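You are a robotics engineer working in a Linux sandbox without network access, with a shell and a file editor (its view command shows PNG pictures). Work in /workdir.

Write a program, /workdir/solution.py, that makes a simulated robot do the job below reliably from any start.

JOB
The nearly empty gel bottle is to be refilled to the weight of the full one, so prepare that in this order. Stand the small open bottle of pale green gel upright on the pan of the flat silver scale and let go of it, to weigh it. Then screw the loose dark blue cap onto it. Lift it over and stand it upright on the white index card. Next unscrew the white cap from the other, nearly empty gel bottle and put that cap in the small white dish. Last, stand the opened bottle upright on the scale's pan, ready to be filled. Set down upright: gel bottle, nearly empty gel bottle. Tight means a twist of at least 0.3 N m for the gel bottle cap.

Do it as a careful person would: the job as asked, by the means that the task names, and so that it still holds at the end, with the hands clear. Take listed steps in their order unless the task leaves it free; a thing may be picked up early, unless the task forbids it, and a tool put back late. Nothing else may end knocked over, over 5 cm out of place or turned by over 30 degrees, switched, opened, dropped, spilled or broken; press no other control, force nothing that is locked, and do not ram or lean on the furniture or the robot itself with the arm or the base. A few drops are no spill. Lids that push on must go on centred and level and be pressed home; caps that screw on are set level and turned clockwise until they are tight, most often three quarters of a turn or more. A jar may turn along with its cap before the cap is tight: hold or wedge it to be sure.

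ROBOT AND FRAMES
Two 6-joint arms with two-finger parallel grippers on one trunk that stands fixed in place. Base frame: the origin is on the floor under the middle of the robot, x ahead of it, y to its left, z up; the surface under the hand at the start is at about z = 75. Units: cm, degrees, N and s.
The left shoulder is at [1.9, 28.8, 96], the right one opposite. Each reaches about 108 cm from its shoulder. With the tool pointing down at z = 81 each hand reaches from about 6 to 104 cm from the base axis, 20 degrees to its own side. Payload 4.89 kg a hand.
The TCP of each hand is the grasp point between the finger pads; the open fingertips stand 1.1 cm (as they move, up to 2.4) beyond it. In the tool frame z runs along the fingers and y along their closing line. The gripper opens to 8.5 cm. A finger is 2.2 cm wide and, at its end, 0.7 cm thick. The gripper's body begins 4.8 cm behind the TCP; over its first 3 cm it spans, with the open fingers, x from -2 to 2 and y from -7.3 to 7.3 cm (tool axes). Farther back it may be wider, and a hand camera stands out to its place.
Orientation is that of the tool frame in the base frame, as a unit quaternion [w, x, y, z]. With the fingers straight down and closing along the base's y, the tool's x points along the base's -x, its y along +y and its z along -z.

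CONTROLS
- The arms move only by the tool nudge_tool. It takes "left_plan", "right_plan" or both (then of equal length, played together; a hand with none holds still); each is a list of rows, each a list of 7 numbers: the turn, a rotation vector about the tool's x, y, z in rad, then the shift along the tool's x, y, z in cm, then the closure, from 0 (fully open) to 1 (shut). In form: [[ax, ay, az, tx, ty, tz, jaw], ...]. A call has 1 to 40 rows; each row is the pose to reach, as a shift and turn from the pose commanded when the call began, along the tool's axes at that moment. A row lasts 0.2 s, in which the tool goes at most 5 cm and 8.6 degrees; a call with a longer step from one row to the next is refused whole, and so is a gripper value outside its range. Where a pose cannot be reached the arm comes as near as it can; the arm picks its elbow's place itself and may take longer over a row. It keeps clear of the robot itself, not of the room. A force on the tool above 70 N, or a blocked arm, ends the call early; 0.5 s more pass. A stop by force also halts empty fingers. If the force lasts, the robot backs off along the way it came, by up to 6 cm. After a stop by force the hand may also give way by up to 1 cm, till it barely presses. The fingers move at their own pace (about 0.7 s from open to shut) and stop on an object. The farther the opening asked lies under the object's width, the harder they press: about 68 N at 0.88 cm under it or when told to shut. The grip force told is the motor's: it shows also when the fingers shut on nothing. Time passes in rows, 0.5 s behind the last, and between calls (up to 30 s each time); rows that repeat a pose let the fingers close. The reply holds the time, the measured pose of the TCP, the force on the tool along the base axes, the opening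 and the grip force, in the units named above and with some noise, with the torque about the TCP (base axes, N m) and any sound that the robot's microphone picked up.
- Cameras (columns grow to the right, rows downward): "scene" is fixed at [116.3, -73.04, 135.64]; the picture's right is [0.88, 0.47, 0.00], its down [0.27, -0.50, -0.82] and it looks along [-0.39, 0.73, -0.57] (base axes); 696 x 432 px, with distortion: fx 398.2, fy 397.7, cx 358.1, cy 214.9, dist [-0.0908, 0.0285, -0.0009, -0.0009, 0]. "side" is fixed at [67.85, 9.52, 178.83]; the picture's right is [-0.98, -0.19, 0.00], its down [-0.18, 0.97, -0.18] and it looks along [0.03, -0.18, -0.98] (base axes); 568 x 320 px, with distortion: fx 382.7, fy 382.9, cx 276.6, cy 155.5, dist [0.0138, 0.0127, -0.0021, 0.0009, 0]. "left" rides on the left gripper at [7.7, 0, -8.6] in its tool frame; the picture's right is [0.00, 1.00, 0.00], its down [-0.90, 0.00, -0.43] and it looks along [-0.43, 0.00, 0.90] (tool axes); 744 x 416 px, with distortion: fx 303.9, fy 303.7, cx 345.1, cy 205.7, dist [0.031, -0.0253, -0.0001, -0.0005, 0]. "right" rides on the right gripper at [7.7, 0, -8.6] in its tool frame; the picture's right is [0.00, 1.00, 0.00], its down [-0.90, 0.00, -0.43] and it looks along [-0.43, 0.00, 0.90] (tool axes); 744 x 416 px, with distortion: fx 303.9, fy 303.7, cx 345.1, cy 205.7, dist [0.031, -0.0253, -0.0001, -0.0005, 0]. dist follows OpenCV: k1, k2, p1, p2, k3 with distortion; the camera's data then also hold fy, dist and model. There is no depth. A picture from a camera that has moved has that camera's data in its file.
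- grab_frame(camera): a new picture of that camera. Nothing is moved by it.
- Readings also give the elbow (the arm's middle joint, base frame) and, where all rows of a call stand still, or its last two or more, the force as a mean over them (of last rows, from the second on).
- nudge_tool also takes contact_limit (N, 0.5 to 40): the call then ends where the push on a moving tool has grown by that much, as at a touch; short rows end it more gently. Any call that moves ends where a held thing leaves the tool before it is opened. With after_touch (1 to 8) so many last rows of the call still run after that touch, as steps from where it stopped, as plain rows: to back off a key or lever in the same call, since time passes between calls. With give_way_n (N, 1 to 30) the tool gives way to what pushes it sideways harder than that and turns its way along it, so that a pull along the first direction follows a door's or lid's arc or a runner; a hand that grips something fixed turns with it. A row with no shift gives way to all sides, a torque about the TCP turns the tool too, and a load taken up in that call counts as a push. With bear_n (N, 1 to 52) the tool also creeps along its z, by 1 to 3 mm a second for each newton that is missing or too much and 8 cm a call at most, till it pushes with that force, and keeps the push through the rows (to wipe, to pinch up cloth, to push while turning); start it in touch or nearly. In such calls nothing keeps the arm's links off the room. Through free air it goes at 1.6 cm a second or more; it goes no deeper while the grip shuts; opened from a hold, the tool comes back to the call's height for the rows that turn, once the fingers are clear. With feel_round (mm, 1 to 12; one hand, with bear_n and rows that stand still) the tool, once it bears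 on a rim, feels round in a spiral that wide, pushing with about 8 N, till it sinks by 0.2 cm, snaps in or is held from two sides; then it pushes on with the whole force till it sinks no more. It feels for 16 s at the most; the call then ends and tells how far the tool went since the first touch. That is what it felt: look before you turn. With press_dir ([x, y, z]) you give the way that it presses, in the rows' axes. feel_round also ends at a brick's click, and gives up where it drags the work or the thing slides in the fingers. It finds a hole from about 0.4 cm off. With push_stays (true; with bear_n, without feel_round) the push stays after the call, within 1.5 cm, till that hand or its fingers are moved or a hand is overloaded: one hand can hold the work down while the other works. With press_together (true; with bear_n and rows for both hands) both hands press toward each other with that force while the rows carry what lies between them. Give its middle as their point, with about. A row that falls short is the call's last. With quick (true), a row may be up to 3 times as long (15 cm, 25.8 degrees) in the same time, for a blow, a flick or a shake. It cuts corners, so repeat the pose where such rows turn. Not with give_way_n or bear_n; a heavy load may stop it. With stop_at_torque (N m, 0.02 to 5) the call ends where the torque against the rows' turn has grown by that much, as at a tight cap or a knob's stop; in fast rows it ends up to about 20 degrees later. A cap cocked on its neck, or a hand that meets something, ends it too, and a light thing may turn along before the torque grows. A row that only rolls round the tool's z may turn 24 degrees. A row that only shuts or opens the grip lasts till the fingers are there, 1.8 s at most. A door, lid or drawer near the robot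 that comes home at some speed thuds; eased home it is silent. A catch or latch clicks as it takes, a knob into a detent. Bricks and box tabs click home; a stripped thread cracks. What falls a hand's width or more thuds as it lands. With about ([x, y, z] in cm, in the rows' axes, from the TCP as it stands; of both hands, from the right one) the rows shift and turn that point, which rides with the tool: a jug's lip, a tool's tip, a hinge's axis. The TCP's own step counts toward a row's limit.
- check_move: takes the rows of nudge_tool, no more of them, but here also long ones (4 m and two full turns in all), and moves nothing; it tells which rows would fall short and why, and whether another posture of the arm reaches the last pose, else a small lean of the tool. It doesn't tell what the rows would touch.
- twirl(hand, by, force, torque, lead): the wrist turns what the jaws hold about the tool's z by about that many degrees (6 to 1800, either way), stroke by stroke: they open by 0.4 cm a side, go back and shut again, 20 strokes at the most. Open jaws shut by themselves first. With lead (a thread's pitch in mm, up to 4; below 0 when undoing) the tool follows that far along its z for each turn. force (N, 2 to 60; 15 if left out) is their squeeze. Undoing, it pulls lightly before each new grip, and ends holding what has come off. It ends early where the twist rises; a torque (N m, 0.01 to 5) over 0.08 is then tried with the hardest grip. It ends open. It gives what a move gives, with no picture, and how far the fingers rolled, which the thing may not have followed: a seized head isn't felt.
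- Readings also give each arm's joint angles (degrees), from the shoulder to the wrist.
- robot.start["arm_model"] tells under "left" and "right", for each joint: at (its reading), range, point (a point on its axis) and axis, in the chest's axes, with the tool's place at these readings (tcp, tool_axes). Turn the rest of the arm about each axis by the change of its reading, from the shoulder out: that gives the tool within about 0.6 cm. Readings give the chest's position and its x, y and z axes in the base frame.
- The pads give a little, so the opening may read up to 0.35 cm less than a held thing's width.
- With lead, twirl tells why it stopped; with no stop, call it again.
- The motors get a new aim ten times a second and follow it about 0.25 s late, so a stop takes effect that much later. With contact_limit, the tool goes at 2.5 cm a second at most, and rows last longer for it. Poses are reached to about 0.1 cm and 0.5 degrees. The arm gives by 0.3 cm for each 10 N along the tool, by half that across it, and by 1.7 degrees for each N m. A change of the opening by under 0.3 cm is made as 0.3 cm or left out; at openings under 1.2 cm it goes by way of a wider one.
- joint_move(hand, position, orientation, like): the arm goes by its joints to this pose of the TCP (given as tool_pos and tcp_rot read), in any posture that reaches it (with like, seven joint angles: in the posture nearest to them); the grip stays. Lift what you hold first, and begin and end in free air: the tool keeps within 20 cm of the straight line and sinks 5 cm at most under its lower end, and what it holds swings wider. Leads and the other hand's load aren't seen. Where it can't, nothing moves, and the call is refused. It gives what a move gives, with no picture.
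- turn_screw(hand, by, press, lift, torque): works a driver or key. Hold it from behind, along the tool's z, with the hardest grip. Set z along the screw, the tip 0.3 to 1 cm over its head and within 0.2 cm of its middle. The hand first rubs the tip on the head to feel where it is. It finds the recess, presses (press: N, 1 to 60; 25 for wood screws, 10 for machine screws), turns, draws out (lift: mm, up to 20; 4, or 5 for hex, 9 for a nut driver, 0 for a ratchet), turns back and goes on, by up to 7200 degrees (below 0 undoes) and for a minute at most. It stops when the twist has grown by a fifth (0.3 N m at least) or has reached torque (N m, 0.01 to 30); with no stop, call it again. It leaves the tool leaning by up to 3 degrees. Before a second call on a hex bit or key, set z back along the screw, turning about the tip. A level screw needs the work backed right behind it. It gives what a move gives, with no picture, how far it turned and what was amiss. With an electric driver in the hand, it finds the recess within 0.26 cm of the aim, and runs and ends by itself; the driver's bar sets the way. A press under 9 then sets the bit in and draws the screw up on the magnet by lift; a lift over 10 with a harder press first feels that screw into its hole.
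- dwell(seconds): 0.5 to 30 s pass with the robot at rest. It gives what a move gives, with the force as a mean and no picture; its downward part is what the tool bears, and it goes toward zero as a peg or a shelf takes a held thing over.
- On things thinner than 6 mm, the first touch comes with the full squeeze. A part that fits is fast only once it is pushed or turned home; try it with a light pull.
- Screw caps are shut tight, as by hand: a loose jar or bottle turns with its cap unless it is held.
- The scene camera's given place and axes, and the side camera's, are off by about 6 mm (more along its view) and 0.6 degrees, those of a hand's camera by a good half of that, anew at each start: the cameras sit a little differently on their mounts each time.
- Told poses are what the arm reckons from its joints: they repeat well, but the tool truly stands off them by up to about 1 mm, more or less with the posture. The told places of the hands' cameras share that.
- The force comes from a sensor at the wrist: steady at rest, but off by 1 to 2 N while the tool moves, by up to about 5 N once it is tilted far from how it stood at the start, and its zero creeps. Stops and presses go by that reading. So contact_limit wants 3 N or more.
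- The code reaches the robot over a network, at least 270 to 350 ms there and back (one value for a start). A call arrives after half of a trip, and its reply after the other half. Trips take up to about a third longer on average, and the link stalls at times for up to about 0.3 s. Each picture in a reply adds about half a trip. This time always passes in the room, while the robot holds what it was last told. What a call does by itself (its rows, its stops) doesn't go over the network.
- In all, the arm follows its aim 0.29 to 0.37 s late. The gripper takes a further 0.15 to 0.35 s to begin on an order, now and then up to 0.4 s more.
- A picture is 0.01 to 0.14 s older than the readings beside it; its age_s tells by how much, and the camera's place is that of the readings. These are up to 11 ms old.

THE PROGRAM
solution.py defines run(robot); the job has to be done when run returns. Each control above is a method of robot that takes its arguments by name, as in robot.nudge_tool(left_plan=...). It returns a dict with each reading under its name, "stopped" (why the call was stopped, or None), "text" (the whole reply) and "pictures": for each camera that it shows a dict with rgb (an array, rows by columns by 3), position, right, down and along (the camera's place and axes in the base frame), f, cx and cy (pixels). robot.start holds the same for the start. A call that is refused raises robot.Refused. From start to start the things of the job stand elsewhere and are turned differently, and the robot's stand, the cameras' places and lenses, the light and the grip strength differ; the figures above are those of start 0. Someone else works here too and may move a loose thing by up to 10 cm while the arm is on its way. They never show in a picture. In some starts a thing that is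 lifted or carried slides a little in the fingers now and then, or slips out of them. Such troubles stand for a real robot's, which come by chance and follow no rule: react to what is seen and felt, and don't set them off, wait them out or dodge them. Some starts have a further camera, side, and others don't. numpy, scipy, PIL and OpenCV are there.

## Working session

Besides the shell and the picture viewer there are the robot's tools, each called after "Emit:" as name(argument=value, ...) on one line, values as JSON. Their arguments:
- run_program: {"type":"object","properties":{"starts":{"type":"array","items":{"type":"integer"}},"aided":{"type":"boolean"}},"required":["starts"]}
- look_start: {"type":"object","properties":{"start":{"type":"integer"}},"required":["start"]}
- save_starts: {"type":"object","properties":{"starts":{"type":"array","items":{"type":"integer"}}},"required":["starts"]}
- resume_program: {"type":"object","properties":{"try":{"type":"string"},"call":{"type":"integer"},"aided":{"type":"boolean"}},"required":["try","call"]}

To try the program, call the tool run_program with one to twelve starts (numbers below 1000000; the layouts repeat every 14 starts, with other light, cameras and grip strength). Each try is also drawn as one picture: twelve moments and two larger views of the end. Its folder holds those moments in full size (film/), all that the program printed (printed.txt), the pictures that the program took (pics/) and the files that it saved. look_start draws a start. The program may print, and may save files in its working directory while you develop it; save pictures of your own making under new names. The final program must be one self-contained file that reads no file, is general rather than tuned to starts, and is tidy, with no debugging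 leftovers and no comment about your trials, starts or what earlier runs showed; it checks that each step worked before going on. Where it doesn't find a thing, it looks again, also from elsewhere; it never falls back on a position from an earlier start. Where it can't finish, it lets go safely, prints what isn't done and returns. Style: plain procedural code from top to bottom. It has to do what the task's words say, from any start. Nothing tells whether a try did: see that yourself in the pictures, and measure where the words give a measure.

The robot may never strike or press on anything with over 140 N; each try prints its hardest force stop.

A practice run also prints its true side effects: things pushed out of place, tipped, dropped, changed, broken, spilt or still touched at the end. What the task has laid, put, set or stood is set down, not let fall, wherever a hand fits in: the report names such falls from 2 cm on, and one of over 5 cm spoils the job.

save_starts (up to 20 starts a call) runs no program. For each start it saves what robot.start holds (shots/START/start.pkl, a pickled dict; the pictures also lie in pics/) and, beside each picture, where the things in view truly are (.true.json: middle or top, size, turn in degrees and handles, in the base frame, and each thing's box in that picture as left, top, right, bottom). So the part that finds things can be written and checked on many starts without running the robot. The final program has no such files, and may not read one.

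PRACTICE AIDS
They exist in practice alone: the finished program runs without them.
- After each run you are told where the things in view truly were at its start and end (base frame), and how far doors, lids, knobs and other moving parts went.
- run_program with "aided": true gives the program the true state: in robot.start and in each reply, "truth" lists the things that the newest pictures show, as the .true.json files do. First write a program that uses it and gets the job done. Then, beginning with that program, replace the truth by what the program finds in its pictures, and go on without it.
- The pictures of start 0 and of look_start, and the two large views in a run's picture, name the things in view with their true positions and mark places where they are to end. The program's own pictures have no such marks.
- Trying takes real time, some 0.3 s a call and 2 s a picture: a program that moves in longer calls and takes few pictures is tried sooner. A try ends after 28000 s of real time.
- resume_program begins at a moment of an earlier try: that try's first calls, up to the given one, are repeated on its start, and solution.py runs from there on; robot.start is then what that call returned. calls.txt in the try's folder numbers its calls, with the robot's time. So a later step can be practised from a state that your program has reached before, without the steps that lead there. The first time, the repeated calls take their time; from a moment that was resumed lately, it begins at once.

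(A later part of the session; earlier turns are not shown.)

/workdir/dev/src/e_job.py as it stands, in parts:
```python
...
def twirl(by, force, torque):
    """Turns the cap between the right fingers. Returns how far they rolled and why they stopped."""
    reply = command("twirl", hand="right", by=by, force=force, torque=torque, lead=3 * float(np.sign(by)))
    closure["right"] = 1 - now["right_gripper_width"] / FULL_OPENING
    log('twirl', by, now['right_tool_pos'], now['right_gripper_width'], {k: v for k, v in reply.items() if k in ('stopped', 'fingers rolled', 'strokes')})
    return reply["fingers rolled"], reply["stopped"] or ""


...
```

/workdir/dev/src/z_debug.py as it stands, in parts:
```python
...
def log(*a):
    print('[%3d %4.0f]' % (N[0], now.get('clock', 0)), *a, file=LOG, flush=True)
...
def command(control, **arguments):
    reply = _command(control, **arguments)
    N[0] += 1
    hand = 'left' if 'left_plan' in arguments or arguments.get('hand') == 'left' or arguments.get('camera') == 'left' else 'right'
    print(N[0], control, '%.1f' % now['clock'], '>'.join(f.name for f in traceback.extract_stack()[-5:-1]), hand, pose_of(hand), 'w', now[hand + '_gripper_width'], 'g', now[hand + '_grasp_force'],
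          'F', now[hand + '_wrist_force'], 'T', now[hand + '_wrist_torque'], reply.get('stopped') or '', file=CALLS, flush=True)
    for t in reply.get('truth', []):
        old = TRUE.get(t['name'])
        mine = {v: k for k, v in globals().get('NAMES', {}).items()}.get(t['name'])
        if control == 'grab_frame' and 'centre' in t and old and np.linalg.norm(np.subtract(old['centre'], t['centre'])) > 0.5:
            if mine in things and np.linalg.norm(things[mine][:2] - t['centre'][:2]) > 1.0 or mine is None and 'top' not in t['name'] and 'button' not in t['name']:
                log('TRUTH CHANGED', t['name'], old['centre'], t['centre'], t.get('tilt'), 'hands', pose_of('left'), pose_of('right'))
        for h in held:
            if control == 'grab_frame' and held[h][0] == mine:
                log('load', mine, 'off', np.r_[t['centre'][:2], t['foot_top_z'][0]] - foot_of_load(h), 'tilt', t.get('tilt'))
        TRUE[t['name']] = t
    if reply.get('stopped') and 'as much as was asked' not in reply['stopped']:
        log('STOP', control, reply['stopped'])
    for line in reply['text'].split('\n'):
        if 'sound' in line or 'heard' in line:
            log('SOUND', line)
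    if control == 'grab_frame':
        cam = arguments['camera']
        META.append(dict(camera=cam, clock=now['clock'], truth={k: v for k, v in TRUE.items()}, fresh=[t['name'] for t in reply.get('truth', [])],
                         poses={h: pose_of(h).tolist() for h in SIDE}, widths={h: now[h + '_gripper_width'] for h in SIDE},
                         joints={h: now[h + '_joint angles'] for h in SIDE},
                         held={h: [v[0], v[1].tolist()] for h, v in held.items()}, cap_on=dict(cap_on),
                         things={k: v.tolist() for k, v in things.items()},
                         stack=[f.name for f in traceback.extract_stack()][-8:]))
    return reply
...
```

```bash
cd /workdir; for s in 14 15 17 18 19 20 21 22 23 24 25 26; do echo "== $s"; grep -v "DONE\|carry\|spot\|set down\|STOP twirl\|pinch\|holder\|job is" runs/011_start$s/log.txt | sed "s/'stopped': 'the twist at the wrist rose to the torque asked for'/TW/; s/'stopped': 'it has come off its thread and is still held'/OFF/; s/'fingers rolled'//" | cut -c1-200 | grep -v "load.*tilt [01]$"; done
```

```text
== 14
[ 19   44] TRUTH CHANGED rechargeable battery [83.7, 51.5, 77.8] [83.7, 47.9, 77.8] 0 hands [ 49.97  42.03 107.96  -0.     0.  ] [72.24 16.49 84.87 29.91 -0.03]
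[ 19   44] TRUTH CHANGED rechargeable battery [83.7, 47.9, 77.8] [87.3, 47.9, 77.8] 0 hands [ 49.97  42.03 107.96  -0.     0.  ] [72.24 16.49 84.87 29.91 -0.03]
[ 19   44] TRUTH CHANGED rechargeable battery [87.3, 47.9, 77.8] [83.7, 51.5, 77.8] 0 hands [ 49.97  42.03 107.96  -0.     0.  ] [72.24 16.49 84.87 29.91 -0.03]
[ 24   54] TRUTH CHANGED rechargeable battery [87.3, 51.5, 77.8] [83.7, 47.9, 77.8] 0 hands [ 49.97  42.03 107.96  -0.     0.  ] [ 75.57  14.54  91.05 -29.66   0.22]
[ 24   54] TRUTH CHANGED rechargeable battery [83.7, 47.9, 77.8] [87.3, 47.9, 77.8] 0 hands [ 49.97  42.03 107.96  -0.     0.  ] [ 75.57  14.54  91.05 -29.66   0.22]
[ 24   54] TRUTH CHANGED rechargeable battery [87.3, 47.9, 77.8] [83.7, 51.5, 77.8] 0 hands [ 49.97  42.03 107.96  -0.     0.  ] [ 75.57  14.54  91.05 -29.66   0.22]
[ 24   54] TRUTH CHANGED rechargeable battery [83.7, 51.5, 77.8] [87.3, 51.5, 77.8] 0 hands [ 49.97  42.03 107.96  -0.     0.  ] [ 75.57  14.54  91.05 -29.66   0.22]
[ 26   58] TRUTH CHANGED rechargeable battery [83.7, 51.5, 77.8] [83.7, 47.9, 77.8] 0 hands [ 49.96  42.03 107.96  -0.     0.  ] [ 67.48  18.17 100.69 -29.66   0.22]
[ 26   58] TRUTH CHANGED rechargeable battery [83.7, 47.9, 77.8] [87.3, 47.9, 77.8] 0 hands [ 49.96  42.03 107.96  -0.     0.  ] [ 67.48  18.17 100.69 -29.66   0.22]
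[ 26   58] TRUTH CHANGED rechargeable battery [87.3, 47.9, 77.8] [83.7, 51.5, 77.8] 0 hands [ 49.96  42.03 107.96  -0.     0.  ] [ 67.48  18.17 100.69 -29.66   0.22]
[ 30   71] TRUTH CHANGED rechargeable battery [83.7, 51.5, 77.8] [83.7, 47.9, 77.8] 0 hands [72.15 15.61 89.51 28.24 -0.22] [ 50.   -45.   107.9   -0.12  -0.34]
[ 30   71] TRUTH CHANGED rechargeable battery [83.7, 47.9, 77.8] [87.3, 47.9, 77.8] 0 hands [72.15 15.61 89.51 28.24 -0.22] [ 50.   -45.   107.9   -0.12  -0.34]
[ 30   71] TRUTH CHANGED rechargeable battery [87.3, 47.9, 77.8] [83.7, 51.5, 77.8] 0 hands [72.15 15.61 89.51 28.24 -0.22] [ 50.   -45.   107.9   -0.12  -0.34]
[ 73  197] cap foot [-0.01 -0.01  8.82]
[ 74  215] felt [-0.11  0.04  7.91] None
[ 77  220] wiggle [-4.   1.6 -0.1]
[ 80  254] twirl 1000 [71.97, -2.96, 85.53] 3.45 {TW, : 393.0, 'strokes': 4}
[135  450] twirl -1100 [58.02, -1.04, 86.6] 2.27 {OFF, : -570.0, 'strokes': 4}
[173  549] TRUTH CHANGED rechargeable battery [83.7, 51.5, 77.8] [83.7, 47.9, 77.8] 0 hands [ 72.05  16.05  84.99 -14.93   0.05] [ 49.76 -44.83 107.96  -0.34   0.46]
[173  549] TRUTH CHANGED rechargeable battery [83.7, 47.9, 77.8] [87.3, 47.9, 77.8] 0 hands [ 72.05  16.05  84.99 -14.93   0.05] [ 49.76 -44.83 107.96  -0.34   0.46]
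[173  549] TRUTH CHANGED rechargeable battery [87.3, 47.9, 77.8] [83.7, 51.5, 77.8] 0 hands [ 72.05  16.05  84.99 -14.93   0.05] [ 49.76 -44.83 107.96  -0.34   0.46]
[178  558] TRUTH CHANGED rechargeable battery [87.3, 51.5, 77.8] [83.7, 47.9, 77.8] 0 hands [ 75.68  15.1   91.08 -14.93   0.26] [ 49.76 -44.84 107.96  -0.34   0.46]
[178  558] TRUTH CHANGED rechargeable battery [83.7, 47.9, 77.8] [87.3, 47.9, 77.8] 0 hands [ 75.68  15.1   91.08 -14.93   0.26] [ 49.76 -44.84 107.96  -0.34   0.46]
[178  558] TRUTH CHANGED rechargeable battery [87.3, 47.9, 77.8] [83.7, 51.5, 77.8] 0 hands [ 75.68  15.1   91.08 -14.93   0.26] [ 49.76 -44.84 107.96  -0.34   0.46]
[178  558] TRUTH CHANGED rechargeable battery [83.7, 51.5, 77.8] [87.3, 51.5, 77.8] 0 hands [ 75.68  15.1   91.08 -14.93   0.26] [ 49.76 -44.84 107.96  -0.34   0.46]
[180  561] TRUTH CHANGED rechargeable battery [83.7, 51.5, 77.8] [83.7, 47.9, 77.8] 0 hands [ 66.94  17.04 100.71 -14.93  -0.11] [ 49.76 -44.82 107.96  -0.34   0.46]
[180  561] TRUTH CHANGED rechargeable battery [83.7, 47.9, 77.8] [87.3, 47.9, 77.8] 0 hands [ 66.94  17.04 100.71 -14.93  -0.11] [ 49.76 -44.82 107.96  -0.34   0.46]
[180  561] TRUTH CHANGED rechargeable battery [87.3, 47.9, 77.8] [83.7, 51.5, 77.8] 0 hands [ 66.94  17.04 100.71 -14.93  -0.11] [ 49.76 -44.82 107.96  -0.34   0.46]
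== 15
[ 10   22] TRUTH CHANGED rechargeable battery [83.7, 50.1, 77.8] [83.7, 42.9, 77.8] 0 hands [ 66.53  24.02 100.53   0.11  -0.  ] [ 49.92 -45.07 107.83  -0.23  -0.23]
[ 10   22] TRUTH CHANGED rechargeable battery [83.7, 42.9, 77.8] [87.3, 42.9, 77.8] 0 hands [ 66.53  24.02 100.53   0.11  -0.  ] [ 49.92 -45.07 107.83  -0.23  -0.23]
[ 10   22] TRUTH CHANGED rechargeable battery [87.3, 42.9, 77.8] [83.7, 46.5, 77.8] 0 hands [ 66.53  24.02 100.53   0.11  -0.  ] [ 49.92 -45.07 107.83  -0.23  -0.23]
[ 10   22] TRUTH CHANGED rechargeable battery [83.7, 46.5, 77.8] [87.3, 46.5, 77.8] 0 hands [ 66.53  24.02 100.53   0.11  -0.  ] [ 49.92 -45.07 107.83  -0.23  -0.23]
[ 10   22] TRUTH CHANGED rechargeable battery [87.3, 46.5, 77.8] [83.7, 50.1, 77.8] 0 hands [ 66.53  24.02 100.53   0.11  -0.  ] [ 49.92 -45.07 107.83  -0.23  -0.23]
[ 12   25] TRUTH CHANGED rechargeable battery [83.7, 46.5, 77.8] [83.7, 42.9, 77.8] 0 hands [78.19  7.09 91.04  0.11 -0.23] [ 49.92 -45.07 107.83  -0.23  -0.23]
[ 12   25] TRUTH CHANGED rechargeable battery [83.7, 42.9, 77.8] [87.3, 42.9, 77.8] 0 hands [78.19  7.09 91.04  0.11 -0.23] [ 49.92 -45.07 107.83  -0.23  -0.23]
[ 12   25] TRUTH CHANGED rechargeable battery [87.3, 42.9, 77.8] [83.7, 46.5, 77.8] 0 hands [78.19  7.09 91.04  0.11 -0.23] [ 49.92 -45.07 107.83  -0.23  -0.23]
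[ 14   29] TRUTH CHANGED rechargeable battery [83.7, 46.5, 77.8] [83.7, 42.9, 77.8] 0 hands [74.45  7.36 89.53 43.79  0.04] [ 49.93 -45.06 107.83  -0.23  -0.23]
[ 14   29] TRUTH CHANGED rechargeable battery [83.7, 42.9, 77.8] [87.3, 42.9, 77.8] 0 hands [74.45  7.36 89.53 43.79  0.04] [ 49.93 -45.06 107.83  -0.23  -0.23]
[ 14   29] TRUTH CHANGED rechargeable battery [87.3, 42.9, 77.8] [83.7, 46.5, 77.8] 0 hands [74.45  7.36 89.53 43.79  0.04] [ 49.93 -45.06 107.83  -0.23  -0.23]
[ 21   45] TRUTH CHANGED rechargeable battery [83.7, 50.1, 77.8] [83.7, 42.9, 77.8] 0 hands [71.76 24.32 84.94 -1.26 -0.  ] [ 49.93 -45.06 107.83  -0.23  -0.23]
[ 21   45] TRUTH CHANGED rechargeable battery [83.7, 42.9, 77.8] [87.3, 42.9, 77.8] 0 hands [71.76 24.32 84.94 -1.26 -0.  ] [ 49.93 -45.06 107.83  -0.23  -0.23]
[ 21   45] TRUTH CHANGED rechargeable battery [87.3, 42.9, 77.8] [83.7, 46.5, 77.8] 0 hands [71.76 24.32 84.94 -1.26 -0.  ] [ 49.93 -45.06 107.83  -0.23  -0.23]
[ 21   45] TRUTH CHANGED rechargeable battery [83.7, 46.5, 77.8] [87.3, 46.5, 77.8] 0 hands [71.76 24.32 84.94 -1.26 -0.  ] [ 49.93 -45.06 107.83  -0.23  -0.23]
[ 21   45] TRUTH CHANGED rechargeable battery [87.3, 46.5, 77.8] [83.7, 50.1, 77.8] 0 hands [71.76 24.32 84.94 -1.26 -0.  ] [ 49.93 -45.06 107.83  -0.23  -0.23]
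[ 26   54] TRUTH CHANGED rechargeable battery [83.7, 50.1, 77.8] [83.7, 42.9, 77.8] 0 hands [75.52 24.24 91.07 -1.26 -0.  ] [ 49.93 -45.07 107.83  -0.23  -0.23]
[ 26   54] TRUTH CHANGED rechargeable battery [83.7, 42.9, 77.8] [87.3, 42.9, 77.8] 0 hands [75.52 24.24 91.07 -1.26 -0.  ] [ 49.93 -45.07 107.83  -0.23  -0.23]
[ 26   54] TRUTH CHANGED rechargeable battery [87.3, 42.9, 77.8] [83.7, 46.5, 77.8] 0 hands [75.52 24.24 91.07 -1.26 -0.  ] [ 49.93 -45.07 107.83  -0.23  -0.23]
[ 26   54] TRUTH CHANGED rechargeable battery [83.7, 46.5, 77.8] [87.3, 46.5, 77.8] 0 hands [75.52 24.24 91.07 -1.26 -0.  ] [ 49.93 -45.07 107.83  -0.23  -0.23]
[ 26   54] TRUTH CHANGED rechargeable battery [87.3, 46.5, 77.8] [83.7, 50.1, 77.8] 0 hands [75.52 24.24 91.07 -1.26 -0.  ] [ 49.93 -45.07 107.83  -0.23  -0.23]
[ 28   57] TRUTH CHANGED rechargeable battery [83.7, 50.1, 77.8] [83.7, 42.9, 77.8] 0 hands [ 66.42  24.37 100.7   -1.26   0.11] [ 49.92 -45.06 107.83  -0.23  -0.23]
[ 28   57] TRUTH CHANGED rechargeable battery [83.7, 42.9, 77.8] [87.3, 42.9, 77.8] 0 hands [ 66.42  24.37 100.7   -1.26   0.11] [ 49.92 -45.06 107.83  -0.23  -0.23]
[ 28   57] TRUTH CHANGED rechargeable battery [87.3, 42.9, 77.8] [83.7, 46.5, 77.8] 0 hands [ 66.42  24.37 100.7   -1.26   0.11] [ 49.92 -45.06 107.83  -0.23  -0.23]
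[ 28   57] TRUTH CHANGED rechargeable battery [83.7, 46.5, 77.8] [87.3, 46.5, 77.8] 0 hands [ 66.42  24.37 100.7   -1.26   0.11] [ 49.92 -45.06 107.83  -0.23  -0.23]
[ 28   57] TRUTH CHANGED rechargeable battery [87.3, 46.5, 77.8] [83.7, 50.1, 77.8] 0 hands [ 66.42  24.37 100.7   -1.26   0.11] [ 49.92 -45.06 107.83  -0.23  -0.23]
[ 31   62] TRUTH CHANGED rechargeable battery [83.7, 50.1, 77.8] [83.7, 42.9, 77.8] 0 hands [71.49 24.73 89.46 -4.93  0.13] [ 49.92 -45.07 107.83  -0.23  -0.23]
[ 31   62] TRUTH CHANGED rechargeable battery [83.7, 42.9, 77.8] [87.3, 42.9, 77.8] 0 hands [71.49 24.73 89.46 -4.93  0.13] [ 49.92 -45.07 107.83  -0.23  -0.23]
[ 31   62] TRUTH CHANGED rechargeable battery [87.3, 42.9, 77.8] [83.7, 46.5, 77.8] 0 hands [71.49 24.73 89.46 -4.93  0.13] [ 49.92 -45.07 107.83  -0.23  -0.23]
[ 31   62] TRUTH CHANGED rechargeable battery [83.7, 46.5, 77.8] [87.3, 46.5, 77.8] 0 hands [71.49 24.73 89.46 -4.93  0.13] [ 49.92 -45.07 107.83  -0.23  -0.23]
[ 31   62] TRUTH CHANGED rechargeable battery [87.3, 46.5, 77.8] [83.7, 50.1, 77.8] 0 hands [71.49 24.73 89.46 -4.93  0.13] [ 49.92 -45.07 107.83  -0.23  -0.23]
[ 43   94] TRUTH CHANGED rechargeable battery [83.7, 46.5, 77.8] [83.7, 42.9, 77.8] 0 hands [ 50.2   42.   107.98  -0.23   0.11] [66.01  6.96 89.54 59.75 -0.1 ]
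[ 43   94] TRUTH CHANGED rechargeable battery [83.7, 42.9, 77.8] [87.3, 42.9, 77.8] 0 hands [ 50.2   42.   107.98  -0.23   0.11] [66.01  6.96 89.54 59.75 -0.1 ]
[ 43   94] TRUTH CHANGED rechargeable battery [87.3, 42.9, 77.8] [83.7, 46.5, 77.8] 0 hands [ 50.2   42.   107.98  -0.23   0.11] [66.01  6.96 89.54 59.75 -0.1 ]
[ 54  123] TRUTH CHANGED rechargeable battery [83.7, 46.5, 77.8] [83.7, 42.9, 77.8] 0 hands [ 65.35   7.31  89.46 149.89 -77.8 ] [ 50.06 -45.08 108.01   0.34   0.34]
[ 54  123] TRUTH CHANGED rechargeable battery [83.7, 42.9, 77.8] [87.3, 42.9, 77.8] 0 hands [ 65.35   7.31  89.46 149.89 -77.8 ] [ 50.06 -45.08 108.01   0.34   0.34]
[ 54  123] TRUTH CHANGED rechargeable battery [87.3, 42.9, 77.8] [83.7, 46.5, 77.8] 0 hands [ 65.35   7.31  89.46 149.89 -77.8 ] [ 50.06 -45.08 108.01   0.34   0.34]
[ 78  190] cap foot [-0.02 -0.02  7.98]
[ 81  195] wiggle [-2.8  1.3  0.9]
[ 84  237] twirl 1000 [65.95, 6.9, 85.64] 3.43 {TW, : 451.0, 'strokes': 5}
[ 95  266] TRUTH CHANGED rechargeable battery [83.7, 46.5, 77.8] [83.7, 42.9, 77.8] 0 hands [ 49.99  41.96 108.09   0.     0.23] [ 66.12   6.92  89.42 -29.66   0.11]
[ 95  266] TRUTH CHANGED rechargeable battery [83.7, 42.9, 77.8] [87.3, 42.9, 77.8] 0 hands [ 49.99  41.96 108.09   0.     0.23] [ 66.12   6.92  89.42 -29.66   0.11]
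[ 95  266] TRUTH CHANGED rechargeable battery [87.3, 42.9, 77.8] [83.7, 46.5, 77.8] 0 hands [ 49.99  41.96 108.09   0.     0.23] [ 66.12   6.92  89.42 -29.66   0.11]
[140  426] twirl -1100 [58.96, -0.18, 86.64] 2.29 {OFF, : -570.0, 'strokes': 4}
[156  472] TRUTH CHANGED rechargeable battery [83.7, 46.5, 77.8] [83.7, 42.9, 77.8] 0 hands [ 50.    42.   108.03   0.12   0.23] [68.62  7.03 89.57 -0.   15.06]
[156  472] TRUTH CHANGED rechargeable battery [83.7, 42.9, 77.8] [87.3, 42.9, 77.8] 0 hands [ 50.    42.   108.03   0.12   0.23] [68.62  7.03 89.57 -0.   15.06]
[156  472] TRUTH CHANGED rechargeable battery [87.3, 42.9, 77.8] [83.7, 46.5, 77.8] 0 hands [ 50.    42.   108.03   0.12   0.23] [68.62  7.03 89.57 -0.   15.06]
[177  530] TRUTH CHANGED rechargeable battery [83.7, 50.1, 77.8] [83.7, 42.9, 77.8] 0 hands [71.87 24.37 85.01 -7.68 -0.24] [ 50.01 -44.95 108.22  -0.     0.11]
[177  530] TRUTH CHANGED rechargeable battery [83.7, 42.9, 77.8] [87.3, 42.9, 77.8] 0 hands [71.87 24.37 85.01 -7.68 -0.24] [ 50.01 -44.95 108.22  -0.     0.11]
[177  530] TRUTH CHANGED rechargeable battery [87.3, 42.9, 77.8] [83.7, 46.5, 77.8] 0 hands [71.87 24.37 85.01 -7.68 -0.24] [ 50.01 -44.95 108.22  -0.     0.11]
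[177  530] TRUTH CHANGED rechargeable battery [83.7, 46.5, 77.8] [87.3, 46.5, 77.8] 0 hands [71.87 24.37 85.01 -7.68 -0.24] [ 50.01 -44.95 108.22  -0.     0.11]
[177  530] TRUTH CHANGED rechargeable battery [87.3, 46.5, 77.8] [83.7, 50.1, 77.8] 0 hands [71.87 24.37 85.01 -7.68 -0.24] [ 50.01 -44.95 108.22  -0.     0.11]
[182  538] TRUTH CHANGED rechargeable battery [87.3, 46.5, 77.8] [83.7, 42.9, 77.8] 0 hands [75.52 23.89 91.08 -7.68  0.11] [ 50.   -44.95 108.23  -0.     0.11]
[182  538] TRUTH CHANGED rechargeable battery [83.7, 42.9, 77.8] [87.3, 42.9, 77.8] 0 hands [75.52 23.89 91.08 -7.68  0.11] [ 50.   -44.95 108.23  -0.     0.11]
[182  538] TRUTH CHANGED rechargeable battery [87.3, 42.9, 77.8] [83.7, 46.5, 77.8] 0 hands [75.52 23.89 91.08 -7.68  0.11] [ 50.   -44.95 108.23  -0.     0.11]
[182  538] TRUTH CHANGED rechargeable battery [83.7, 46.5, 77.8] [87.3, 46.5, 77.8] 0 hands [75.52 23.89 91.08 -7.68  0.11] [ 50.   -44.95 108.23  -0.     0.11]
[184  541] TRUTH CHANGED rechargeable battery [87.3, 46.5, 77.8] [83.7, 42.9, 77.8] 0 hands [ 66.57  24.91 100.71  -7.68   0.23] [ 50.   -44.94 108.22  -0.     0.11]
[184  541] TRUTH CHANGED rechargeable battery [83.7, 42.9, 77.8] [87.3, 42.9, 77.8] 0 hands [ 66.57  24.91 100.71  -7.68   0.23] [ 50.   -44.94 108.22  -0.     0.11]
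[184  541] TRUTH CHANGED rechargeable battery [87.3, 42.9, 77.8] [83.7, 46.5, 77.8] 0 hands [ 66.57  24.91 100.71  -7.68   0.23] [ 50.   -44.94 108.22  -0.     0.11]
[184  541] TRUTH CHANGED rechargeable battery [83.7, 46.5, 77.8] [87.3, 46.5, 77.8] 0 hands [ 66.57  24.91 100.71  -7.68   0.23] [ 50.   -44.94 108.22  -0.     0.11]
== 17
[ 10   22] TRUTH CHANGED rechargeable battery [83.7, 55.1, 77.8] [83.7, 47.9, 77.8] 0 hands [ 66.45  31.57 100.54  -0.11   0.11] [ 50.06 -45.04 107.87   0.34   0.34]
[ 10   22] TRUTH CHANGED rechargeable battery [83.7, 47.9, 77.8] [83.7, 51.5, 77.8] 0 hands [ 66.45  31.57 100.54  -0.11   0.11] [ 50.06 -45.04 107.87   0.34   0.34]
[ 10   22] TRUTH CHANGED rechargeable battery [83.7, 51.5, 77.8] [87.3, 47.9, 77.8] 0 hands [ 66.45  31.57 100.54  -0.11   0.11] [ 50.06 -45.04 107.87   0.34   0.34]
[ 10   22] TRUTH CHANGED rechargeable battery [87.3, 47.9, 77.8] [87.3, 51.5, 77.8] 0 hands [ 66.45  31.57 100.54  -0.11   0.11] [ 50.06 -45.04 107.87   0.34   0.34]
[ 10   22] TRUTH CHANGED rechargeable battery [87.3, 51.5, 77.8] [83.7, 55.1, 77.8] 0 hands [ 66.45  31.57 100.54  -0.11   0.11] [ 50.06 -45.04 107.87   0.34   0.34]
[ 12   26] TRUTH CHANGED rechargeable battery [87.3, 47.9, 77.8] [83.7, 47.9, 77.8] 0 hands [74.14  7.15 91.02 -0.11  0.11] [ 50.07 -45.04 107.87   0.34   0.34]
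[ 12   26] TRUTH CHANGED rechargeable battery [83.7, 47.9, 77.8] [87.3, 47.9, 77.8] 0 hands [74.14  7.15 91.02 -0.11  0.11] [ 50.07 -45.04 107.87   0.34   0.34]
[ 21   50] TRUTH CHANGED rechargeable battery [83.7, 55.1, 77.8] [83.7, 47.9, 77.8] 0 hands [72.17 30.98 84.95 -2.86  0.34] [ 50.07 -45.03 107.87   0.34   0.34]
[ 21   50] TRUTH CHANGED rechargeable battery [83.7, 47.9, 77.8] [87.3, 47.9, 77.8] 0 hands [72.17 30.98 84.95 -2.86  0.34] [ 50.07 -45.03 107.87   0.34   0.34]
[ 21   50] TRUTH CHANGED rechargeable battery [87.3, 47.9, 77.8] [83.7, 51.5, 77.8] 0 hands [72.17 30.98 84.95 -2.86  0.34] [ 50.07 -45.03 107.87   0.34   0.34]
< truncated lines 103-629 >
...3.79  91.11 -15.17   0.1 ] [ 49.96 -44.93 108.14   0.11  -0.23]
[174  505] TRUTH CHANGED rechargeable battery [82.3, 37.9, 77.8] [78.7, 41.5, 77.8] 0 hands [ 64.99  13.79  91.11 -15.17   0.1 ] [ 49.96 -44.93 108.14   0.11  -0.23]
[176  508] TRUTH CHANGED rechargeable battery [82.3, 41.5, 77.8] [78.7, 37.9, 77.8] 0 hands [ 56.12  15.87 100.6  -15.06   0.03] [ 49.97 -44.91 108.13   0.11  -0.23]
[176  508] TRUTH CHANGED rechargeable battery [78.7, 37.9, 77.8] [78.7, 41.5, 77.8] 0 hands [ 56.12  15.87 100.6  -15.06   0.03] [ 49.97 -44.91 108.13   0.11  -0.23]
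[176  508] TRUTH CHANGED rechargeable battery [78.7, 41.5, 77.8] [82.3, 37.9, 77.8] 0 hands [ 56.12  15.87 100.6  -15.06   0.03] [ 49.97 -44.91 108.13   0.11  -0.23]
[176  508] TRUTH CHANGED rechargeable battery [82.3, 37.9, 77.8] [82.3, 41.5, 77.8] 0 hands [ 56.12  15.87 100.6  -15.06   0.03] [ 49.97 -44.91 108.13   0.11  -0.23]
== 26
[  3    7] TRUTH CHANGED rechargeable battery [82.3, 37.9, 77.8] [78.7, 41.5, 77.8] 0 hands [ 49.99  41.99 107.95  -0.11   0.  ] [ 59.96 -28.01 107.98  -0.     0.  ]
[  3    7] TRUTH CHANGED rechargeable battery [78.7, 41.5, 77.8] [78.7, 45.1, 77.8] 0 hands [ 49.99  41.99 107.95  -0.11   0.  ] [ 59.96 -28.01 107.98  -0.     0.  ]
[  3    7] TRUTH CHANGED rechargeable battery [78.7, 45.1, 77.8] [78.7, 37.9, 77.8] 0 hands [ 49.99  41.99 107.95  -0.11   0.  ] [ 59.96 -28.01 107.98  -0.     0.  ]
[  3    7] TRUTH CHANGED rechargeable battery [78.7, 37.9, 77.8] [82.3, 41.5, 77.8] 0 hands [ 49.99  41.99 107.95  -0.11   0.  ] [ 59.96 -28.01 107.98  -0.     0.  ]
[  3    7] TRUTH CHANGED rechargeable battery [82.3, 41.5, 77.8] [82.3, 45.1, 77.8] 0 hands [ 49.99  41.99 107.95  -0.11   0.  ] [ 59.96 -28.01 107.98  -0.     0.  ]
[  3    7] TRUTH CHANGED rechargeable battery [82.3, 45.1, 77.8] [82.3, 37.9, 77.8] 0 hands [ 49.99  41.99 107.95  -0.11   0.  ] [ 59.96 -28.01 107.98  -0.     0.  ]
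[  5   11] TRUTH CHANGED rechargeable battery [82.3, 41.5, 77.8] [78.7, 41.5, 77.8] 0 hands [ 50.    41.99 107.95  -0.11   0.  ] [ 60.01   0.04 108.03  -0.     0.  ]
[  5   11] TRUTH CHANGED rechargeable battery [78.7, 41.5, 77.8] [78.7, 45.1, 77.8] 0 hands [ 50.    41.99 107.95  -0.11   0.  ] [ 60.01   0.04 108.03  -0.     0.  ]
[  5   11] TRUTH CHANGED rechargeable battery [78.7, 45.1, 77.8] [78.7, 37.9, 77.8] 0 hands [ 50.    41.99 107.95  -0.11   0.  ] [ 60.01   0.04 108.03  -0.     0.  ]
[  5   11] TRUTH CHANGED rechargeable battery [78.7, 37.9, 77.8] [82.3, 41.5, 77.8] 0 hands [ 50.    41.99 107.95  -0.11   0.  ] [ 60.01   0.04 108.03  -0.     0.  ]
[  7   15] TRUTH CHANGED rechargeable battery [78.7, 37.9, 77.8] [78.7, 41.5, 77.8] 0 hands [ 50.    41.98 107.95  -0.11   0.  ] [ 66.     4.01 107.95  49.95  -0.36]
[  7   15] TRUTH CHANGED rechargeable battery [78.7, 41.5, 77.8] [78.7, 45.1, 77.8] 0 hands [ 50.    41.98 107.95  -0.11   0.  ] [ 66.     4.01 107.95  49.95  -0.36]
[  7   15] TRUTH CHANGED rechargeable battery [78.7, 45.1, 77.8] [78.7, 37.9, 77.8] 0 hands [ 50.    41.98 107.95  -0.11   0.  ] [ 66.     4.01 107.95  49.95  -0.36]
[  9   18] TRUTH CHANGED rechargeable battery [78.7, 45.1, 77.8] [78.7, 37.9, 77.8] 0 hands [ 49.99  41.99 107.95  -0.11   0.  ] [ 66.54  12.38 100.69  50.05   0.16]
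[  9   18] TRUTH CHANGED rechargeable battery [78.7, 37.9, 77.8] [82.3, 37.9, 77.8] 0 hands [ 49.99  41.99 107.95  -0.11   0.  ] [ 66.54  12.38 100.69  50.05   0.16]
[  9   18] TRUTH CHANGED rechargeable battery [82.3, 37.9, 77.8] [78.7, 41.5, 77.8] 0 hands [ 49.99  41.99 107.95  -0.11   0.  ] [ 66.54  12.38 100.69  50.05   0.16]
[  9   18] TRUTH CHANGED rechargeable battery [78.7, 41.5, 77.8] [82.3, 41.5, 77.8] 0 hands [ 49.99  41.99 107.95  -0.11   0.  ] [ 66.54  12.38 100.69  50.05   0.16]
[  9   18] TRUTH CHANGED rechargeable battery [82.3, 41.5, 77.8] [78.7, 45.1, 77.8] 0 hands [ 49.99  41.99 107.95  -0.11   0.  ] [ 66.54  12.38 100.69  50.05   0.16]
[ 11   22] TRUTH CHANGED rechargeable battery [78.7, 45.1, 77.8] [78.7, 41.5, 77.8] 0 hands [ 50.    41.97 107.94  -0.11   0.  ] [73.81 -6.12 91.09 50.06  0.46]
[ 11   22] TRUTH CHANGED rechargeable battery [78.7, 41.5, 77.8] [78.7, 45.1, 77.8] 0 hands [ 50.    41.97 107.94  -0.11   0.  ] [73.81 -6.12 91.09 50.06  0.46]
[ 13   28] TRUTH CHANGED rechargeable battery [78.7, 45.1, 77.8] [78.7, 41.5, 77.8] 0 hands [ 50.    41.98 107.95  -0.11   0.  ] [ 71.22  -9.15  89.49 -67.16   0.03]
[ 13   28] TRUTH CHANGED rechargeable battery [78.7, 41.5, 77.8] [78.7, 45.1, 77.8] 0 hands [ 50.    41.98 107.95  -0.11   0.  ] [ 71.22  -9.15  89.49 -67.16   0.03]
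[ 18   44] TRUTH CHANGED rechargeable battery [82.3, 45.1, 77.8] [78.7, 37.9, 77.8] 0 hands [ 50.    41.98 107.94  -0.11   0.  ] [70.42 14.96 84.85 30.27 -0.14]
[ 18   44] TRUTH CHANGED rechargeable battery [78.7, 37.9, 77.8] [82.3, 37.9, 77.8] 0 hands [ 50.    41.98 107.94  -0.11   0.  ] [70.42 14.96 84.85 30.27 -0.14]
[ 18   44] TRUTH CHANGED rechargeable battery [82.3, 37.9, 77.8] [78.7, 41.5, 77.8] 0 hands [ 50.    41.98 107.94  -0.11   0.  ] [70.42 14.96 84.85 30.27 -0.14]
[ 18   44] TRUTH CHANGED rechargeable battery [78.7, 41.5, 77.8] [82.3, 41.5, 77.8] 0 hands [ 50.    41.98 107.94  -0.11   0.  ] [70.42 14.96 84.85 30.27 -0.14]
[ 18   44] TRUTH CHANGED rechargeable battery [82.3, 41.5, 77.8] [78.7, 45.1, 77.8] 0 hands [ 50.    41.98 107.94  -0.11   0.  ] [70.42 14.96 84.85 30.27 -0.14]
[ 18   44] TRUTH CHANGED rechargeable battery [78.7, 45.1, 77.8] [82.3, 45.1, 77.8] 0 hands [ 50.    41.98 107.94  -0.11   0.  ] [70.42 14.96 84.85 30.27 -0.14]
[ 23   53] TRUTH CHANGED rechargeable battery [82.3, 45.1, 77.8] [78.7, 37.9, 77.8] 0 hands [ 50.    41.98 107.95  -0.11   0.  ] [74.09 16.   91.06 15.29  0.03]
[ 23   53] TRUTH CHANGED rechargeable battery [78.7, 37.9, 77.8] [82.3, 37.9, 77.8] 0 hands [ 50.    41.98 107.95  -0.11   0.  ] [74.09 16.   91.06 15.29  0.03]
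[ 23   53] TRUTH CHANGED rechargeable battery [82.3, 37.9, 77.8] [78.7, 41.5, 77.8] 0 hands [ 50.    41.98 107.95  -0.11   0.  ] [74.09 16.   91.06 15.29  0.03]
[ 23   53] TRUTH CHANGED rechargeable battery [78.7, 41.5, 77.8] [82.3, 41.5, 77.8] 0 hands [ 50.    41.98 107.95  -0.11   0.  ] [74.09 16.   91.06 15.29  0.03]
[ 23   53] TRUTH CHANGED rechargeable battery [82.3, 41.5, 77.8] [78.7, 45.1, 77.8] 0 hands [ 50.    41.98 107.95  -0.11   0.  ] [74.09 16.   91.06 15.29  0.03]
[ 23   53] TRUTH CHANGED rechargeable battery [78.7, 45.1, 77.8] [82.3, 45.1, 77.8] 0 hands [ 50.    41.98 107.95  -0.11   0.  ] [74.09 16.   91.06 15.29  0.03]
[ 25   56] TRUTH CHANGED rechargeable battery [82.3, 45.1, 77.8] [78.7, 37.9, 77.8] 0 hands [ 50.    41.97 107.94  -0.11   0.  ] [ 65.37  13.98 100.63  15.4    0.03]
[ 25   56] TRUTH CHANGED rechargeable battery [78.7, 37.9, 77.8] [82.3, 37.9, 77.8] 0 hands [ 50.    41.97 107.94  -0.11   0.  ] [ 65.37  13.98 100.63  15.4    0.03]
[ 25   56] TRUTH CHANGED rechargeable battery [82.3, 37.9, 77.8] [78.7, 41.5, 77.8] 0 hands [ 50.    41.97 107.94  -0.11   0.  ] [ 65.37  13.98 100.63  15.4    0.03]
[ 25   56] TRUTH CHANGED rechargeable battery [78.7, 41.5, 77.8] [82.3, 41.5, 77.8] 0 hands [ 50.    41.97 107.94  -0.11   0.  ] [ 65.37  13.98 100.63  15.4    0.03]
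[ 25   56] TRUTH CHANGED rechargeable battery [82.3, 41.5, 77.8] [78.7, 45.1, 77.8] 0 hands [ 50.    41.97 107.94  -0.11   0.  ] [ 65.37  13.98 100.63  15.4    0.03]
[ 29   70] TRUTH CHANGED rechargeable battery [78.7, 45.1, 77.8] [78.7, 37.9, 77.8] 0 hands [70.24 15.15 89.5  35.53 -0.25] [ 50.06 -44.95 108.15   0.    -0.11]
[ 29   70] TRUTH CHANGED rechargeable battery [78.7, 37.9, 77.8] [82.3, 37.9, 77.8] 0 hands [70.24 15.15 89.5  35.53 -0.25] [ 50.06 -44.95 108.15   0.    -0.11]
[ 29   70] TRUTH CHANGED rechargeable battery [82.3, 37.9, 77.8] [78.7, 41.5, 77.8] 0 hands [70.24 15.15 89.5  35.53 -0.25] [ 50.06 -44.95 108.15   0.    -0.11]
[ 29   70] TRUTH CHANGED rechargeable battery [78.7, 41.5, 77.8] [82.3, 41.5, 77.8] 0 hands [70.24 15.15 89.5  35.53 -0.25] [ 50.06 -44.95 108.15   0.    -0.11]
[ 29   70] TRUTH CHANGED rechargeable battery [82.3, 41.5, 77.8] [78.7, 45.1, 77.8] 0 hands [70.24 15.15 89.5  35.53 -0.25] [ 50.06 -44.95 108.15   0.    -0.11]
[ 39  101] TRUTH CHANGED rechargeable battery [78.7, 37.9, 77.8] [78.7, 41.5, 77.8] 0 hands [ 50.08  41.93 108.09   0.     0.11] [68.92 -2.95 89.55 59.84  0.26]
[ 39  101] TRUTH CHANGED rechargeable battery [78.7, 41.5, 77.8] [78.7, 45.1, 77.8] 0 hands [ 50.08  41.93 108.09   0.     0.11] [68.92 -2.95 89.55 59.84  0.26]
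[ 39  101] TRUTH CHANGED rechargeable battery [78.7, 45.1, 77.8] [78.7, 37.9, 77.8] 0 hands [ 50.08  41.93 108.09   0.     0.11] [68.92 -2.95 89.55 59.84  0.26]
[ 50  131] TRUTH CHANGED rechargeable battery [82.3, 37.9, 77.8] [78.7, 37.9, 77.8] 0 hands [ 68.37  -2.53  89.37 150.1  -78.01] [ 49.89 -44.95 107.97  -0.11   0.11]
[ 50  131] TRUTH CHANGED rechargeable battery [78.7, 37.9, 77.8] [82.3, 37.9, 77.8] 0 hands [ 68.37  -2.53  89.37 150.1  -78.01] [ 49.89 -44.95 107.97  -0.11   0.11]
[ 73  193] cap foot [-0.02  0.04  8.  ]
[ 76  198] wiggle [-3.   2.2  2.3]
[ 79  233] twirl 1000 [68.92, -3.09, 85.66] 3.47 {TW, : 404.0, 'strokes': 4}
[ 88  258] TRUTH CHANGED rechargeable battery [82.3, 37.9, 77.8] [78.7, 41.5, 77.8] 0 hands [ 49.95  41.97 108.05  -0.11  -0.  ] [ 52.05 -23.6  100.52  -0.23  -0.34]
[ 88  258] TRUTH CHANGED rechargeable battery [78.7, 41.5, 77.8] [78.7, 45.1, 77.8] 0 hands [ 49.95  41.97 108.05  -0.11  -0.  ] [ 52.05 -23.6  100.52  -0.23  -0.34]
[ 88  258] TRUTH CHANGED rechargeable battery [78.7, 45.1, 77.8] [78.7, 37.9, 77.8] 0 hands [ 49.95  41.97 108.05  -0.11  -0.  ] [ 52.05 -23.6  100.52  -0.23  -0.34]
[ 88  258] TRUTH CHANGED rechargeable battery [78.7, 37.9, 77.8] [82.3, 41.5, 77.8] 0 hands [ 49.95  41.97 108.05  -0.11  -0.  ] [ 52.05 -23.6  100.52  -0.23  -0.34]
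[ 88  258] TRUTH CHANGED rechargeable battery [82.3, 41.5, 77.8] [82.3, 45.1, 77.8] 0 hands [ 49.95  41.97 108.05  -0.11  -0.  ] [ 52.05 -23.6  100.52  -0.23  -0.34]
[ 90  262] TRUTH CHANGED rechargeable battery [78.7, 37.9, 77.8] [78.7, 41.5, 77.8] 0 hands [ 49.96  41.97 108.05  -0.11  -0.  ] [ 68.86  -3.    89.63 -29.91   0.33]
[ 90  262] TRUTH CHANGED rechargeable battery [78.7, 41.5, 77.8] [78.7, 45.1, 77.8] 0 hands [ 49.96  41.97 108.05  -0.11  -0.  ] [ 68.86  -3.    89.63 -29.91   0.33]
[ 90  262] TRUTH CHANGED rechargeable battery [78.7, 45.1, 77.8] [78.7, 37.9, 77.8] 0 hands [ 49.96  41.97 108.05  -0.11  -0.  ] [ 68.86  -3.    89.63 -29.91   0.33]
[ 96  278] TRUTH CHANGED rechargeable battery [78.7, 37.9, 77.8] [78.7, 41.5, 77.8] 0 hands [ 49.96  41.96 108.05  -0.11  -0.  ] [ 55.57 -23.29  83.23   7.45  -0.33]
[ 96  278] TRUTH CHANGED rechargeable battery [78.7, 41.5, 77.8] [78.7, 45.1, 77.8] 0 hands [ 49.96  41.96 108.05  -0.11  -0.  ] [ 55.57 -23.29  83.23   7.45  -0.33]
[ 96  278] TRUTH CHANGED rechargeable battery [78.7, 45.1, 77.8] [78.7, 37.9, 77.8] 0 hands [ 49.96  41.96 108.05  -0.11  -0.  ] [ 55.57 -23.29  83.23   7.45  -0.33]
[101  286] TRUTH CHANGED rechargeable battery [78.7, 37.9, 77.8] [78.7, 41.5, 77.8] 0 hands [ 49.96  41.97 108.05  -0.11  -0.  ] [ 59.23 -22.73  91.07   7.45  -0.21]
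[101  286] TRUTH CHANGED rechargeable battery [78.7, 41.5, 77.8] [78.7, 45.1, 77.8] 0 hands [ 49.96  41.97 108.05  -0.11  -0.  ] [ 59.23 -22.73  91.07   7.45  -0.21]
[101  286] TRUTH CHANGED rechargeable battery [78.7, 45.1, 77.8] [78.7, 37.9, 77.8] 0 hands [ 49.96  41.97 108.05  -0.11  -0.  ] [ 59.23 -22.73  91.07   7.45  -0.21]
[103  290] TRUTH CHANGED rechargeable battery [82.3, 45.1, 77.8] [78.7, 41.5, 77.8] 0 hands [ 49.96  41.96 108.05  -0.11  -0.  ] [ 52.1  -23.68 100.57   7.45   0.33]
[103  290] TRUTH CHANGED rechargeable battery [78.7, 41.5, 77.8] [78.7, 45.1, 77.8] 0 hands [ 49.96  41.96 108.05  -0.11  -0.  ] [ 52.1  -23.68 100.57   7.45   0.33]
[103  290] TRUTH CHANGED rechargeable battery [78.7, 45.1, 77.8] [78.7, 37.9, 77.8] 0 hands [ 49.96  41.96 108.05  -0.11  -0.  ] [ 52.1  -23.68 100.57   7.45   0.33]
[103  290] TRUTH CHANGED rechargeable battery [78.7, 37.9, 77.8] [82.3, 41.5, 77.8] 0 hands [ 49.96  41.96 108.05  -0.11  -0.  ] [ 52.1  -23.68 100.57   7.45   0.33]
[103  290] TRUTH CHANGED rechargeable battery [82.3, 41.5, 77.8] [82.3, 45.1, 77.8] 0 hands [ 49.96  41.96 108.05  -0.11  -0.  ] [ 52.1  -23.68 100.57   7.45   0.33]
[134  410] twirl -1100 [68.11, -15.97, 86.53] 2.28 {OFF, : -550.0, 'strokes': 4}
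[161  482] TRUTH CHANGED rechargeable battery [78.7, 45.1, 77.8] [78.7, 37.9, 77.8] 0 hands [ 49.95  41.93 108.09  -0.    -0.11] [70.44 15.15 84.9  30.13 -0.19]
[161  482] TRUTH CHANGED rechargeable battery [78.7, 37.9, 77.8] [82.3, 37.9, 77.8] 0 hands [ 49.95  41.93 108.09  -0.    -0.11] [70.44 15.15 84.9  30.13 -0.19]
[161  482] TRUTH CHANGED rechargeable battery [82.3, 37.9, 77.8] [78.7, 41.5, 77.8] 0 hands [ 49.95  41.93 108.09  -0.    -0.11] [70.44 15.15 84.9  30.13 -0.19]
[161  482] TRUTH CHANGED rechargeable battery [78.7, 41.5, 77.8] [82.3, 41.5, 77.8] 0 hands [ 49.95  41.93 108.09  -0.    -0.11] [70.44 15.15 84.9  30.13 -0.19]
[161  482] TRUTH CHANGED rechargeable battery [82.3, 41.5, 77.8] [78.7, 45.1, 77.8] 0 hands [ 49.95  41.93 108.09  -0.    -0.11] [70.44 15.15 84.9  30.13 -0.19]
[166  491] TRUTH CHANGED rechargeable battery [78.7, 45.1, 77.8] [78.7, 37.9, 77.8] 0 hands [ 49.95  41.93 108.09  -0.    -0.11] [74.07 16.11 90.98 15.06  0.03]
[166  491] TRUTH CHANGED rechargeable battery [78.7, 37.9, 77.8] [82.3, 37.9, 77.8] 0 hands [ 49.95  41.93 108.09  -0.    -0.11] [74.07 16.11 90.98 15.06  0.03]
[166  491] TRUTH CHANGED rechargeable battery [82.3, 37.9, 77.8] [78.7, 41.5, 77.8] 0 hands [ 49.95  41.93 108.09  -0.    -0.11] [74.07 16.11 90.98 15.06  0.03]
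[166  491] TRUTH CHANGED rechargeable battery [78.7, 41.5, 77.8] [82.3, 41.5, 77.8] 0 hands [ 49.95  41.93 108.09  -0.    -0.11] [74.07 16.11 90.98 15.06  0.03]
[166  491] TRUTH CHANGED rechargeable battery [82.3, 41.5, 77.8] [78.7, 45.1, 77.8] 0 hands [ 49.95  41.93 108.09  -0.    -0.11] [74.07 16.11 90.98 15.06  0.03]
[166  491] TRUTH CHANGED rechargeable battery [78.7, 45.1, 77.8] [82.3, 45.1, 77.8] 0 hands [ 49.95  41.93 108.09  -0.    -0.11] [74.07 16.11 90.98 15.06  0.03]
[168  494] TRUTH CHANGED rechargeable battery [78.7, 45.1, 77.8] [78.7, 37.9, 77.8] 0 hands [ 49.94  41.92 108.09  -0.    -0.11] [ 65.46  14.35 100.72  15.06   0.03]
[168  494] TRUTH CHANGED rechargeable battery [78.7, 37.9, 77.8] [82.3, 37.9, 77.8] 0 hands [ 49.94  41.92 108.09  -0.    -0.11] [ 65.46  14.35 100.72  15.06   0.03]
[168  494] TRUTH CHANGED rechargeable battery [82.3, 37.9, 77.8] [78.7, 41.5, 77.8] 0 hands [ 49.94  41.92 108.09  -0.    -0.11] [ 65.46  14.35 100.72  15.06   0.03]
[168  494] TRUTH CHANGED rechargeable battery [78.7, 41.5, 77.8] [82.3, 41.5, 77.8] 0 hands [ 49.94  41.92 108.09  -0.    -0.11] [ 65.46  14.35 100.72  15.06   0.03]
[168  494] TRUTH CHANGED rechargeable battery [82.3, 41.5, 77.8] [78.7, 45.1, 77.8] 0 hands [ 49.94  41.92 108.09  -0.    -0.11] [ 65.46  14.35 100.72  15.06   0.03]
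```

```bash
cd /workdir; sed -i "s/ or mine is None and 'top' not in t\['name'\] and 'button' not in t\['name'\]:/:/" dev/src/z_debug.py
cat > dev/show.sh <<'E'
#!/bin/bash
for d in runs/$1_start*; do echo "== ${d#*start}"; grep -v "battery\|DONE\|carry\|spot\|set down\|STOP twirl\|pinch\|holder\|job is" $d/log.txt | grep -v "load.*tilt [01]$" | sed "s/{'stopped': 'the twist at the wrist rose to the torque asked for'/TW/; s/{'stopped': 'it has come off its thread and is still held'/OFF/; s/, 'fingers rolled'//; s/, 'strokes.*//; s/  */ /g" | cut -c1-170 | tr '\n' '|' | cut -c1-${2:-900}; echo; done
E
chmod +x dev/show.sh; dev/show.sh 011
```

```text
== 14
[ 73 197] cap foot [-0.01 -0.01 8.82]|[ 74 215] felt [-0.11 0.04 7.91] None|[ 77 220] wiggle [-4. 1.6 -0.1]|[ 80 254] twirl 1000 [71.97, -2.96, 85.53] 3.45 TW: 393.0|[135 450] twirl -1100 [58.02, -1.04, 86.6] 2.27 OFF: -570.0|

== 15
[ 78 190] cap foot [-0.02 -0.02 7.98]|[ 81 195] wiggle [-2.8 1.3 0.9]|[ 84 237] twirl 1000 [65.95, 6.9, 85.64] 3.43 TW: 451.0|[140 426] twirl -1100 [58.96, -0.18, 86.64] 2.29 OFF: -570.0|

== 17
[ 75 191] cap foot [0.01 0. 8.89]|[ 76 197] STOP nudge_tool stopped in row 5 (right hand): it sank and bears again, or is held from two sides; the commanded pose is now the measured one|[ 76 197] felt [-0.21 0.02 7.99] stopped in row 5 (right hand): it sank and bears again, or is held from two sides; the commanded pose is now the measured one|[ 79 202] wiggle [-3.5 3.5 2.6]|[ 82 245] twirl 1000 [72.6, 13.18, 85.58] 3.48 TW: 471.0|[140 442] twirl -1100 [56.91, 12.89, 86.53] 2.28 OFF: -580.0|

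== 18
[ 72 181] cap foot [-0.01 -0. 8.84]|[ 73 199] felt [-0.15 0.05 7.97] None|[ 76 203] wiggle [-8. -1.8 -2.6]|[ 79 237] twirl 1000 [70.75, -8.03, 85.65] 3.43 TW: 403.0|[134 415] twirl -1100 [71.85, -11.02, 86.53] 2.28 OFF: -560.0|

== 19
[ 71 181] cap foot [ 0.05 -0.02 7.99]|[ 74 186] wiggle [-3.7 2.6 2.3]|[ 77 228] twirl 1000 [61.08, 14.01, 85.57] 3.45 TW: 452.0|[132 411] twirl -1100 [50.96, -3.02, 86.6] 2.31 OFF: -570.0|

== 20
[ 74 186] cap foot [ 0.05 -0.09 8.93]|[ 75 191] STOP nudge_tool stopped in row 5 (right hand): it sank and bears again, or is held from two sides; the commanded pose is now the measured one|[ 75 191] felt [0.08 0.12 7.98] stopped in row 5 (right hand): it sank and bears again, or is held from two sides; the commanded pose is now the measured one|[ 78 195] wiggle [-4. 3.1 1.9]|[ 81 230] twirl 1000 [70.03, 2.17, 85.62] 3.43 TW: 403.0|[133 417] twirl -1100 [62.07, 0.1, 86.66] 2.29 OFF: -570.0|

== 21
[ 91 252] cap foot [ 0.06 -0.03 7.96]|[ 94 257] wiggle [-2.3 2.9 0.6]|[ 97 300] twirl 1000 [69.0, 7.08, 85.61] 3.46 TW: 451.0|[154 500] twirl -1100 [76.92, 3.94, 86.59] 2.27 OFF: -560.0|

== 22
[ 72 195] cap foot [-0.09 -0.02 7.98]|[ 75 200] wiggle [-4.4 1.4 0.1]|[ 78 243] twirl 1000 [78.85, 7.21, 85.61] 3.47 TW: 461.0|[131 438] twirl -1100 [76.0, 5.01, 86.66] 2.32 OFF: -570.0|

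== 23
[ 74 183] cap foot [ 0.04 -0.01 7.93]|[ 77 188] wiggle [-3.6 2.3 0.4]|[ 80 222] twirl 1000 [79.89, 2.01, 85.49] 3.45 TW: 406.0|[ 97 267] MOVED card [ 73.96 -27.17 -46.22 75. ] [ 73.36 -32.37 -22.96 75. ]|[105 279] MOVED card [ 73.36 -32.37 -22.96 75. ] [ 72.96 -37.32 -13.34 75. ]|[107 284] Setback: the full bottle is not well on the card.|[152 438] twirl -1100 [64.12, 2.1, 86.6] 2.27 OFF: -570.0|

== 24
[ 73 184] cap foot [ 0.07 -0.08 7.98]|[ 76 189] wiggle [-4.3 2.8 0.7]|[ 79 231] twirl 1000 [69.06, 10.99, 85.61] 3.43 TW: 451.0|[134 420] twirl -1100 [71.04, 6.03, 86.5] 2.29 OFF: -570.0|

== 25
[ 69 174] cap foot [0.03 0.06 7.98]|[ 72 179] wiggle [-4. 1.4 1. ]|[ 75 213] twirl 1000 [76.06, -3.0, 85.53] 3.49 TW: 403.0|[131 401] twirl -1100 [56.15, -2.94, 86.42] 2.29 OFF: -570.0|

== 26
[ 73 193] cap foot [-0.02 0.04 8. ]|[ 76 198] wiggle [-3. 2.2 2.3]|[ 79 233] twirl 1000 [68.92, -3.09, 85.66] 3.47 TW: 404.0|[134 410] twirl -1100 [68.11, -15.97, 86.53] 2.28 OFF: -550.0|
```

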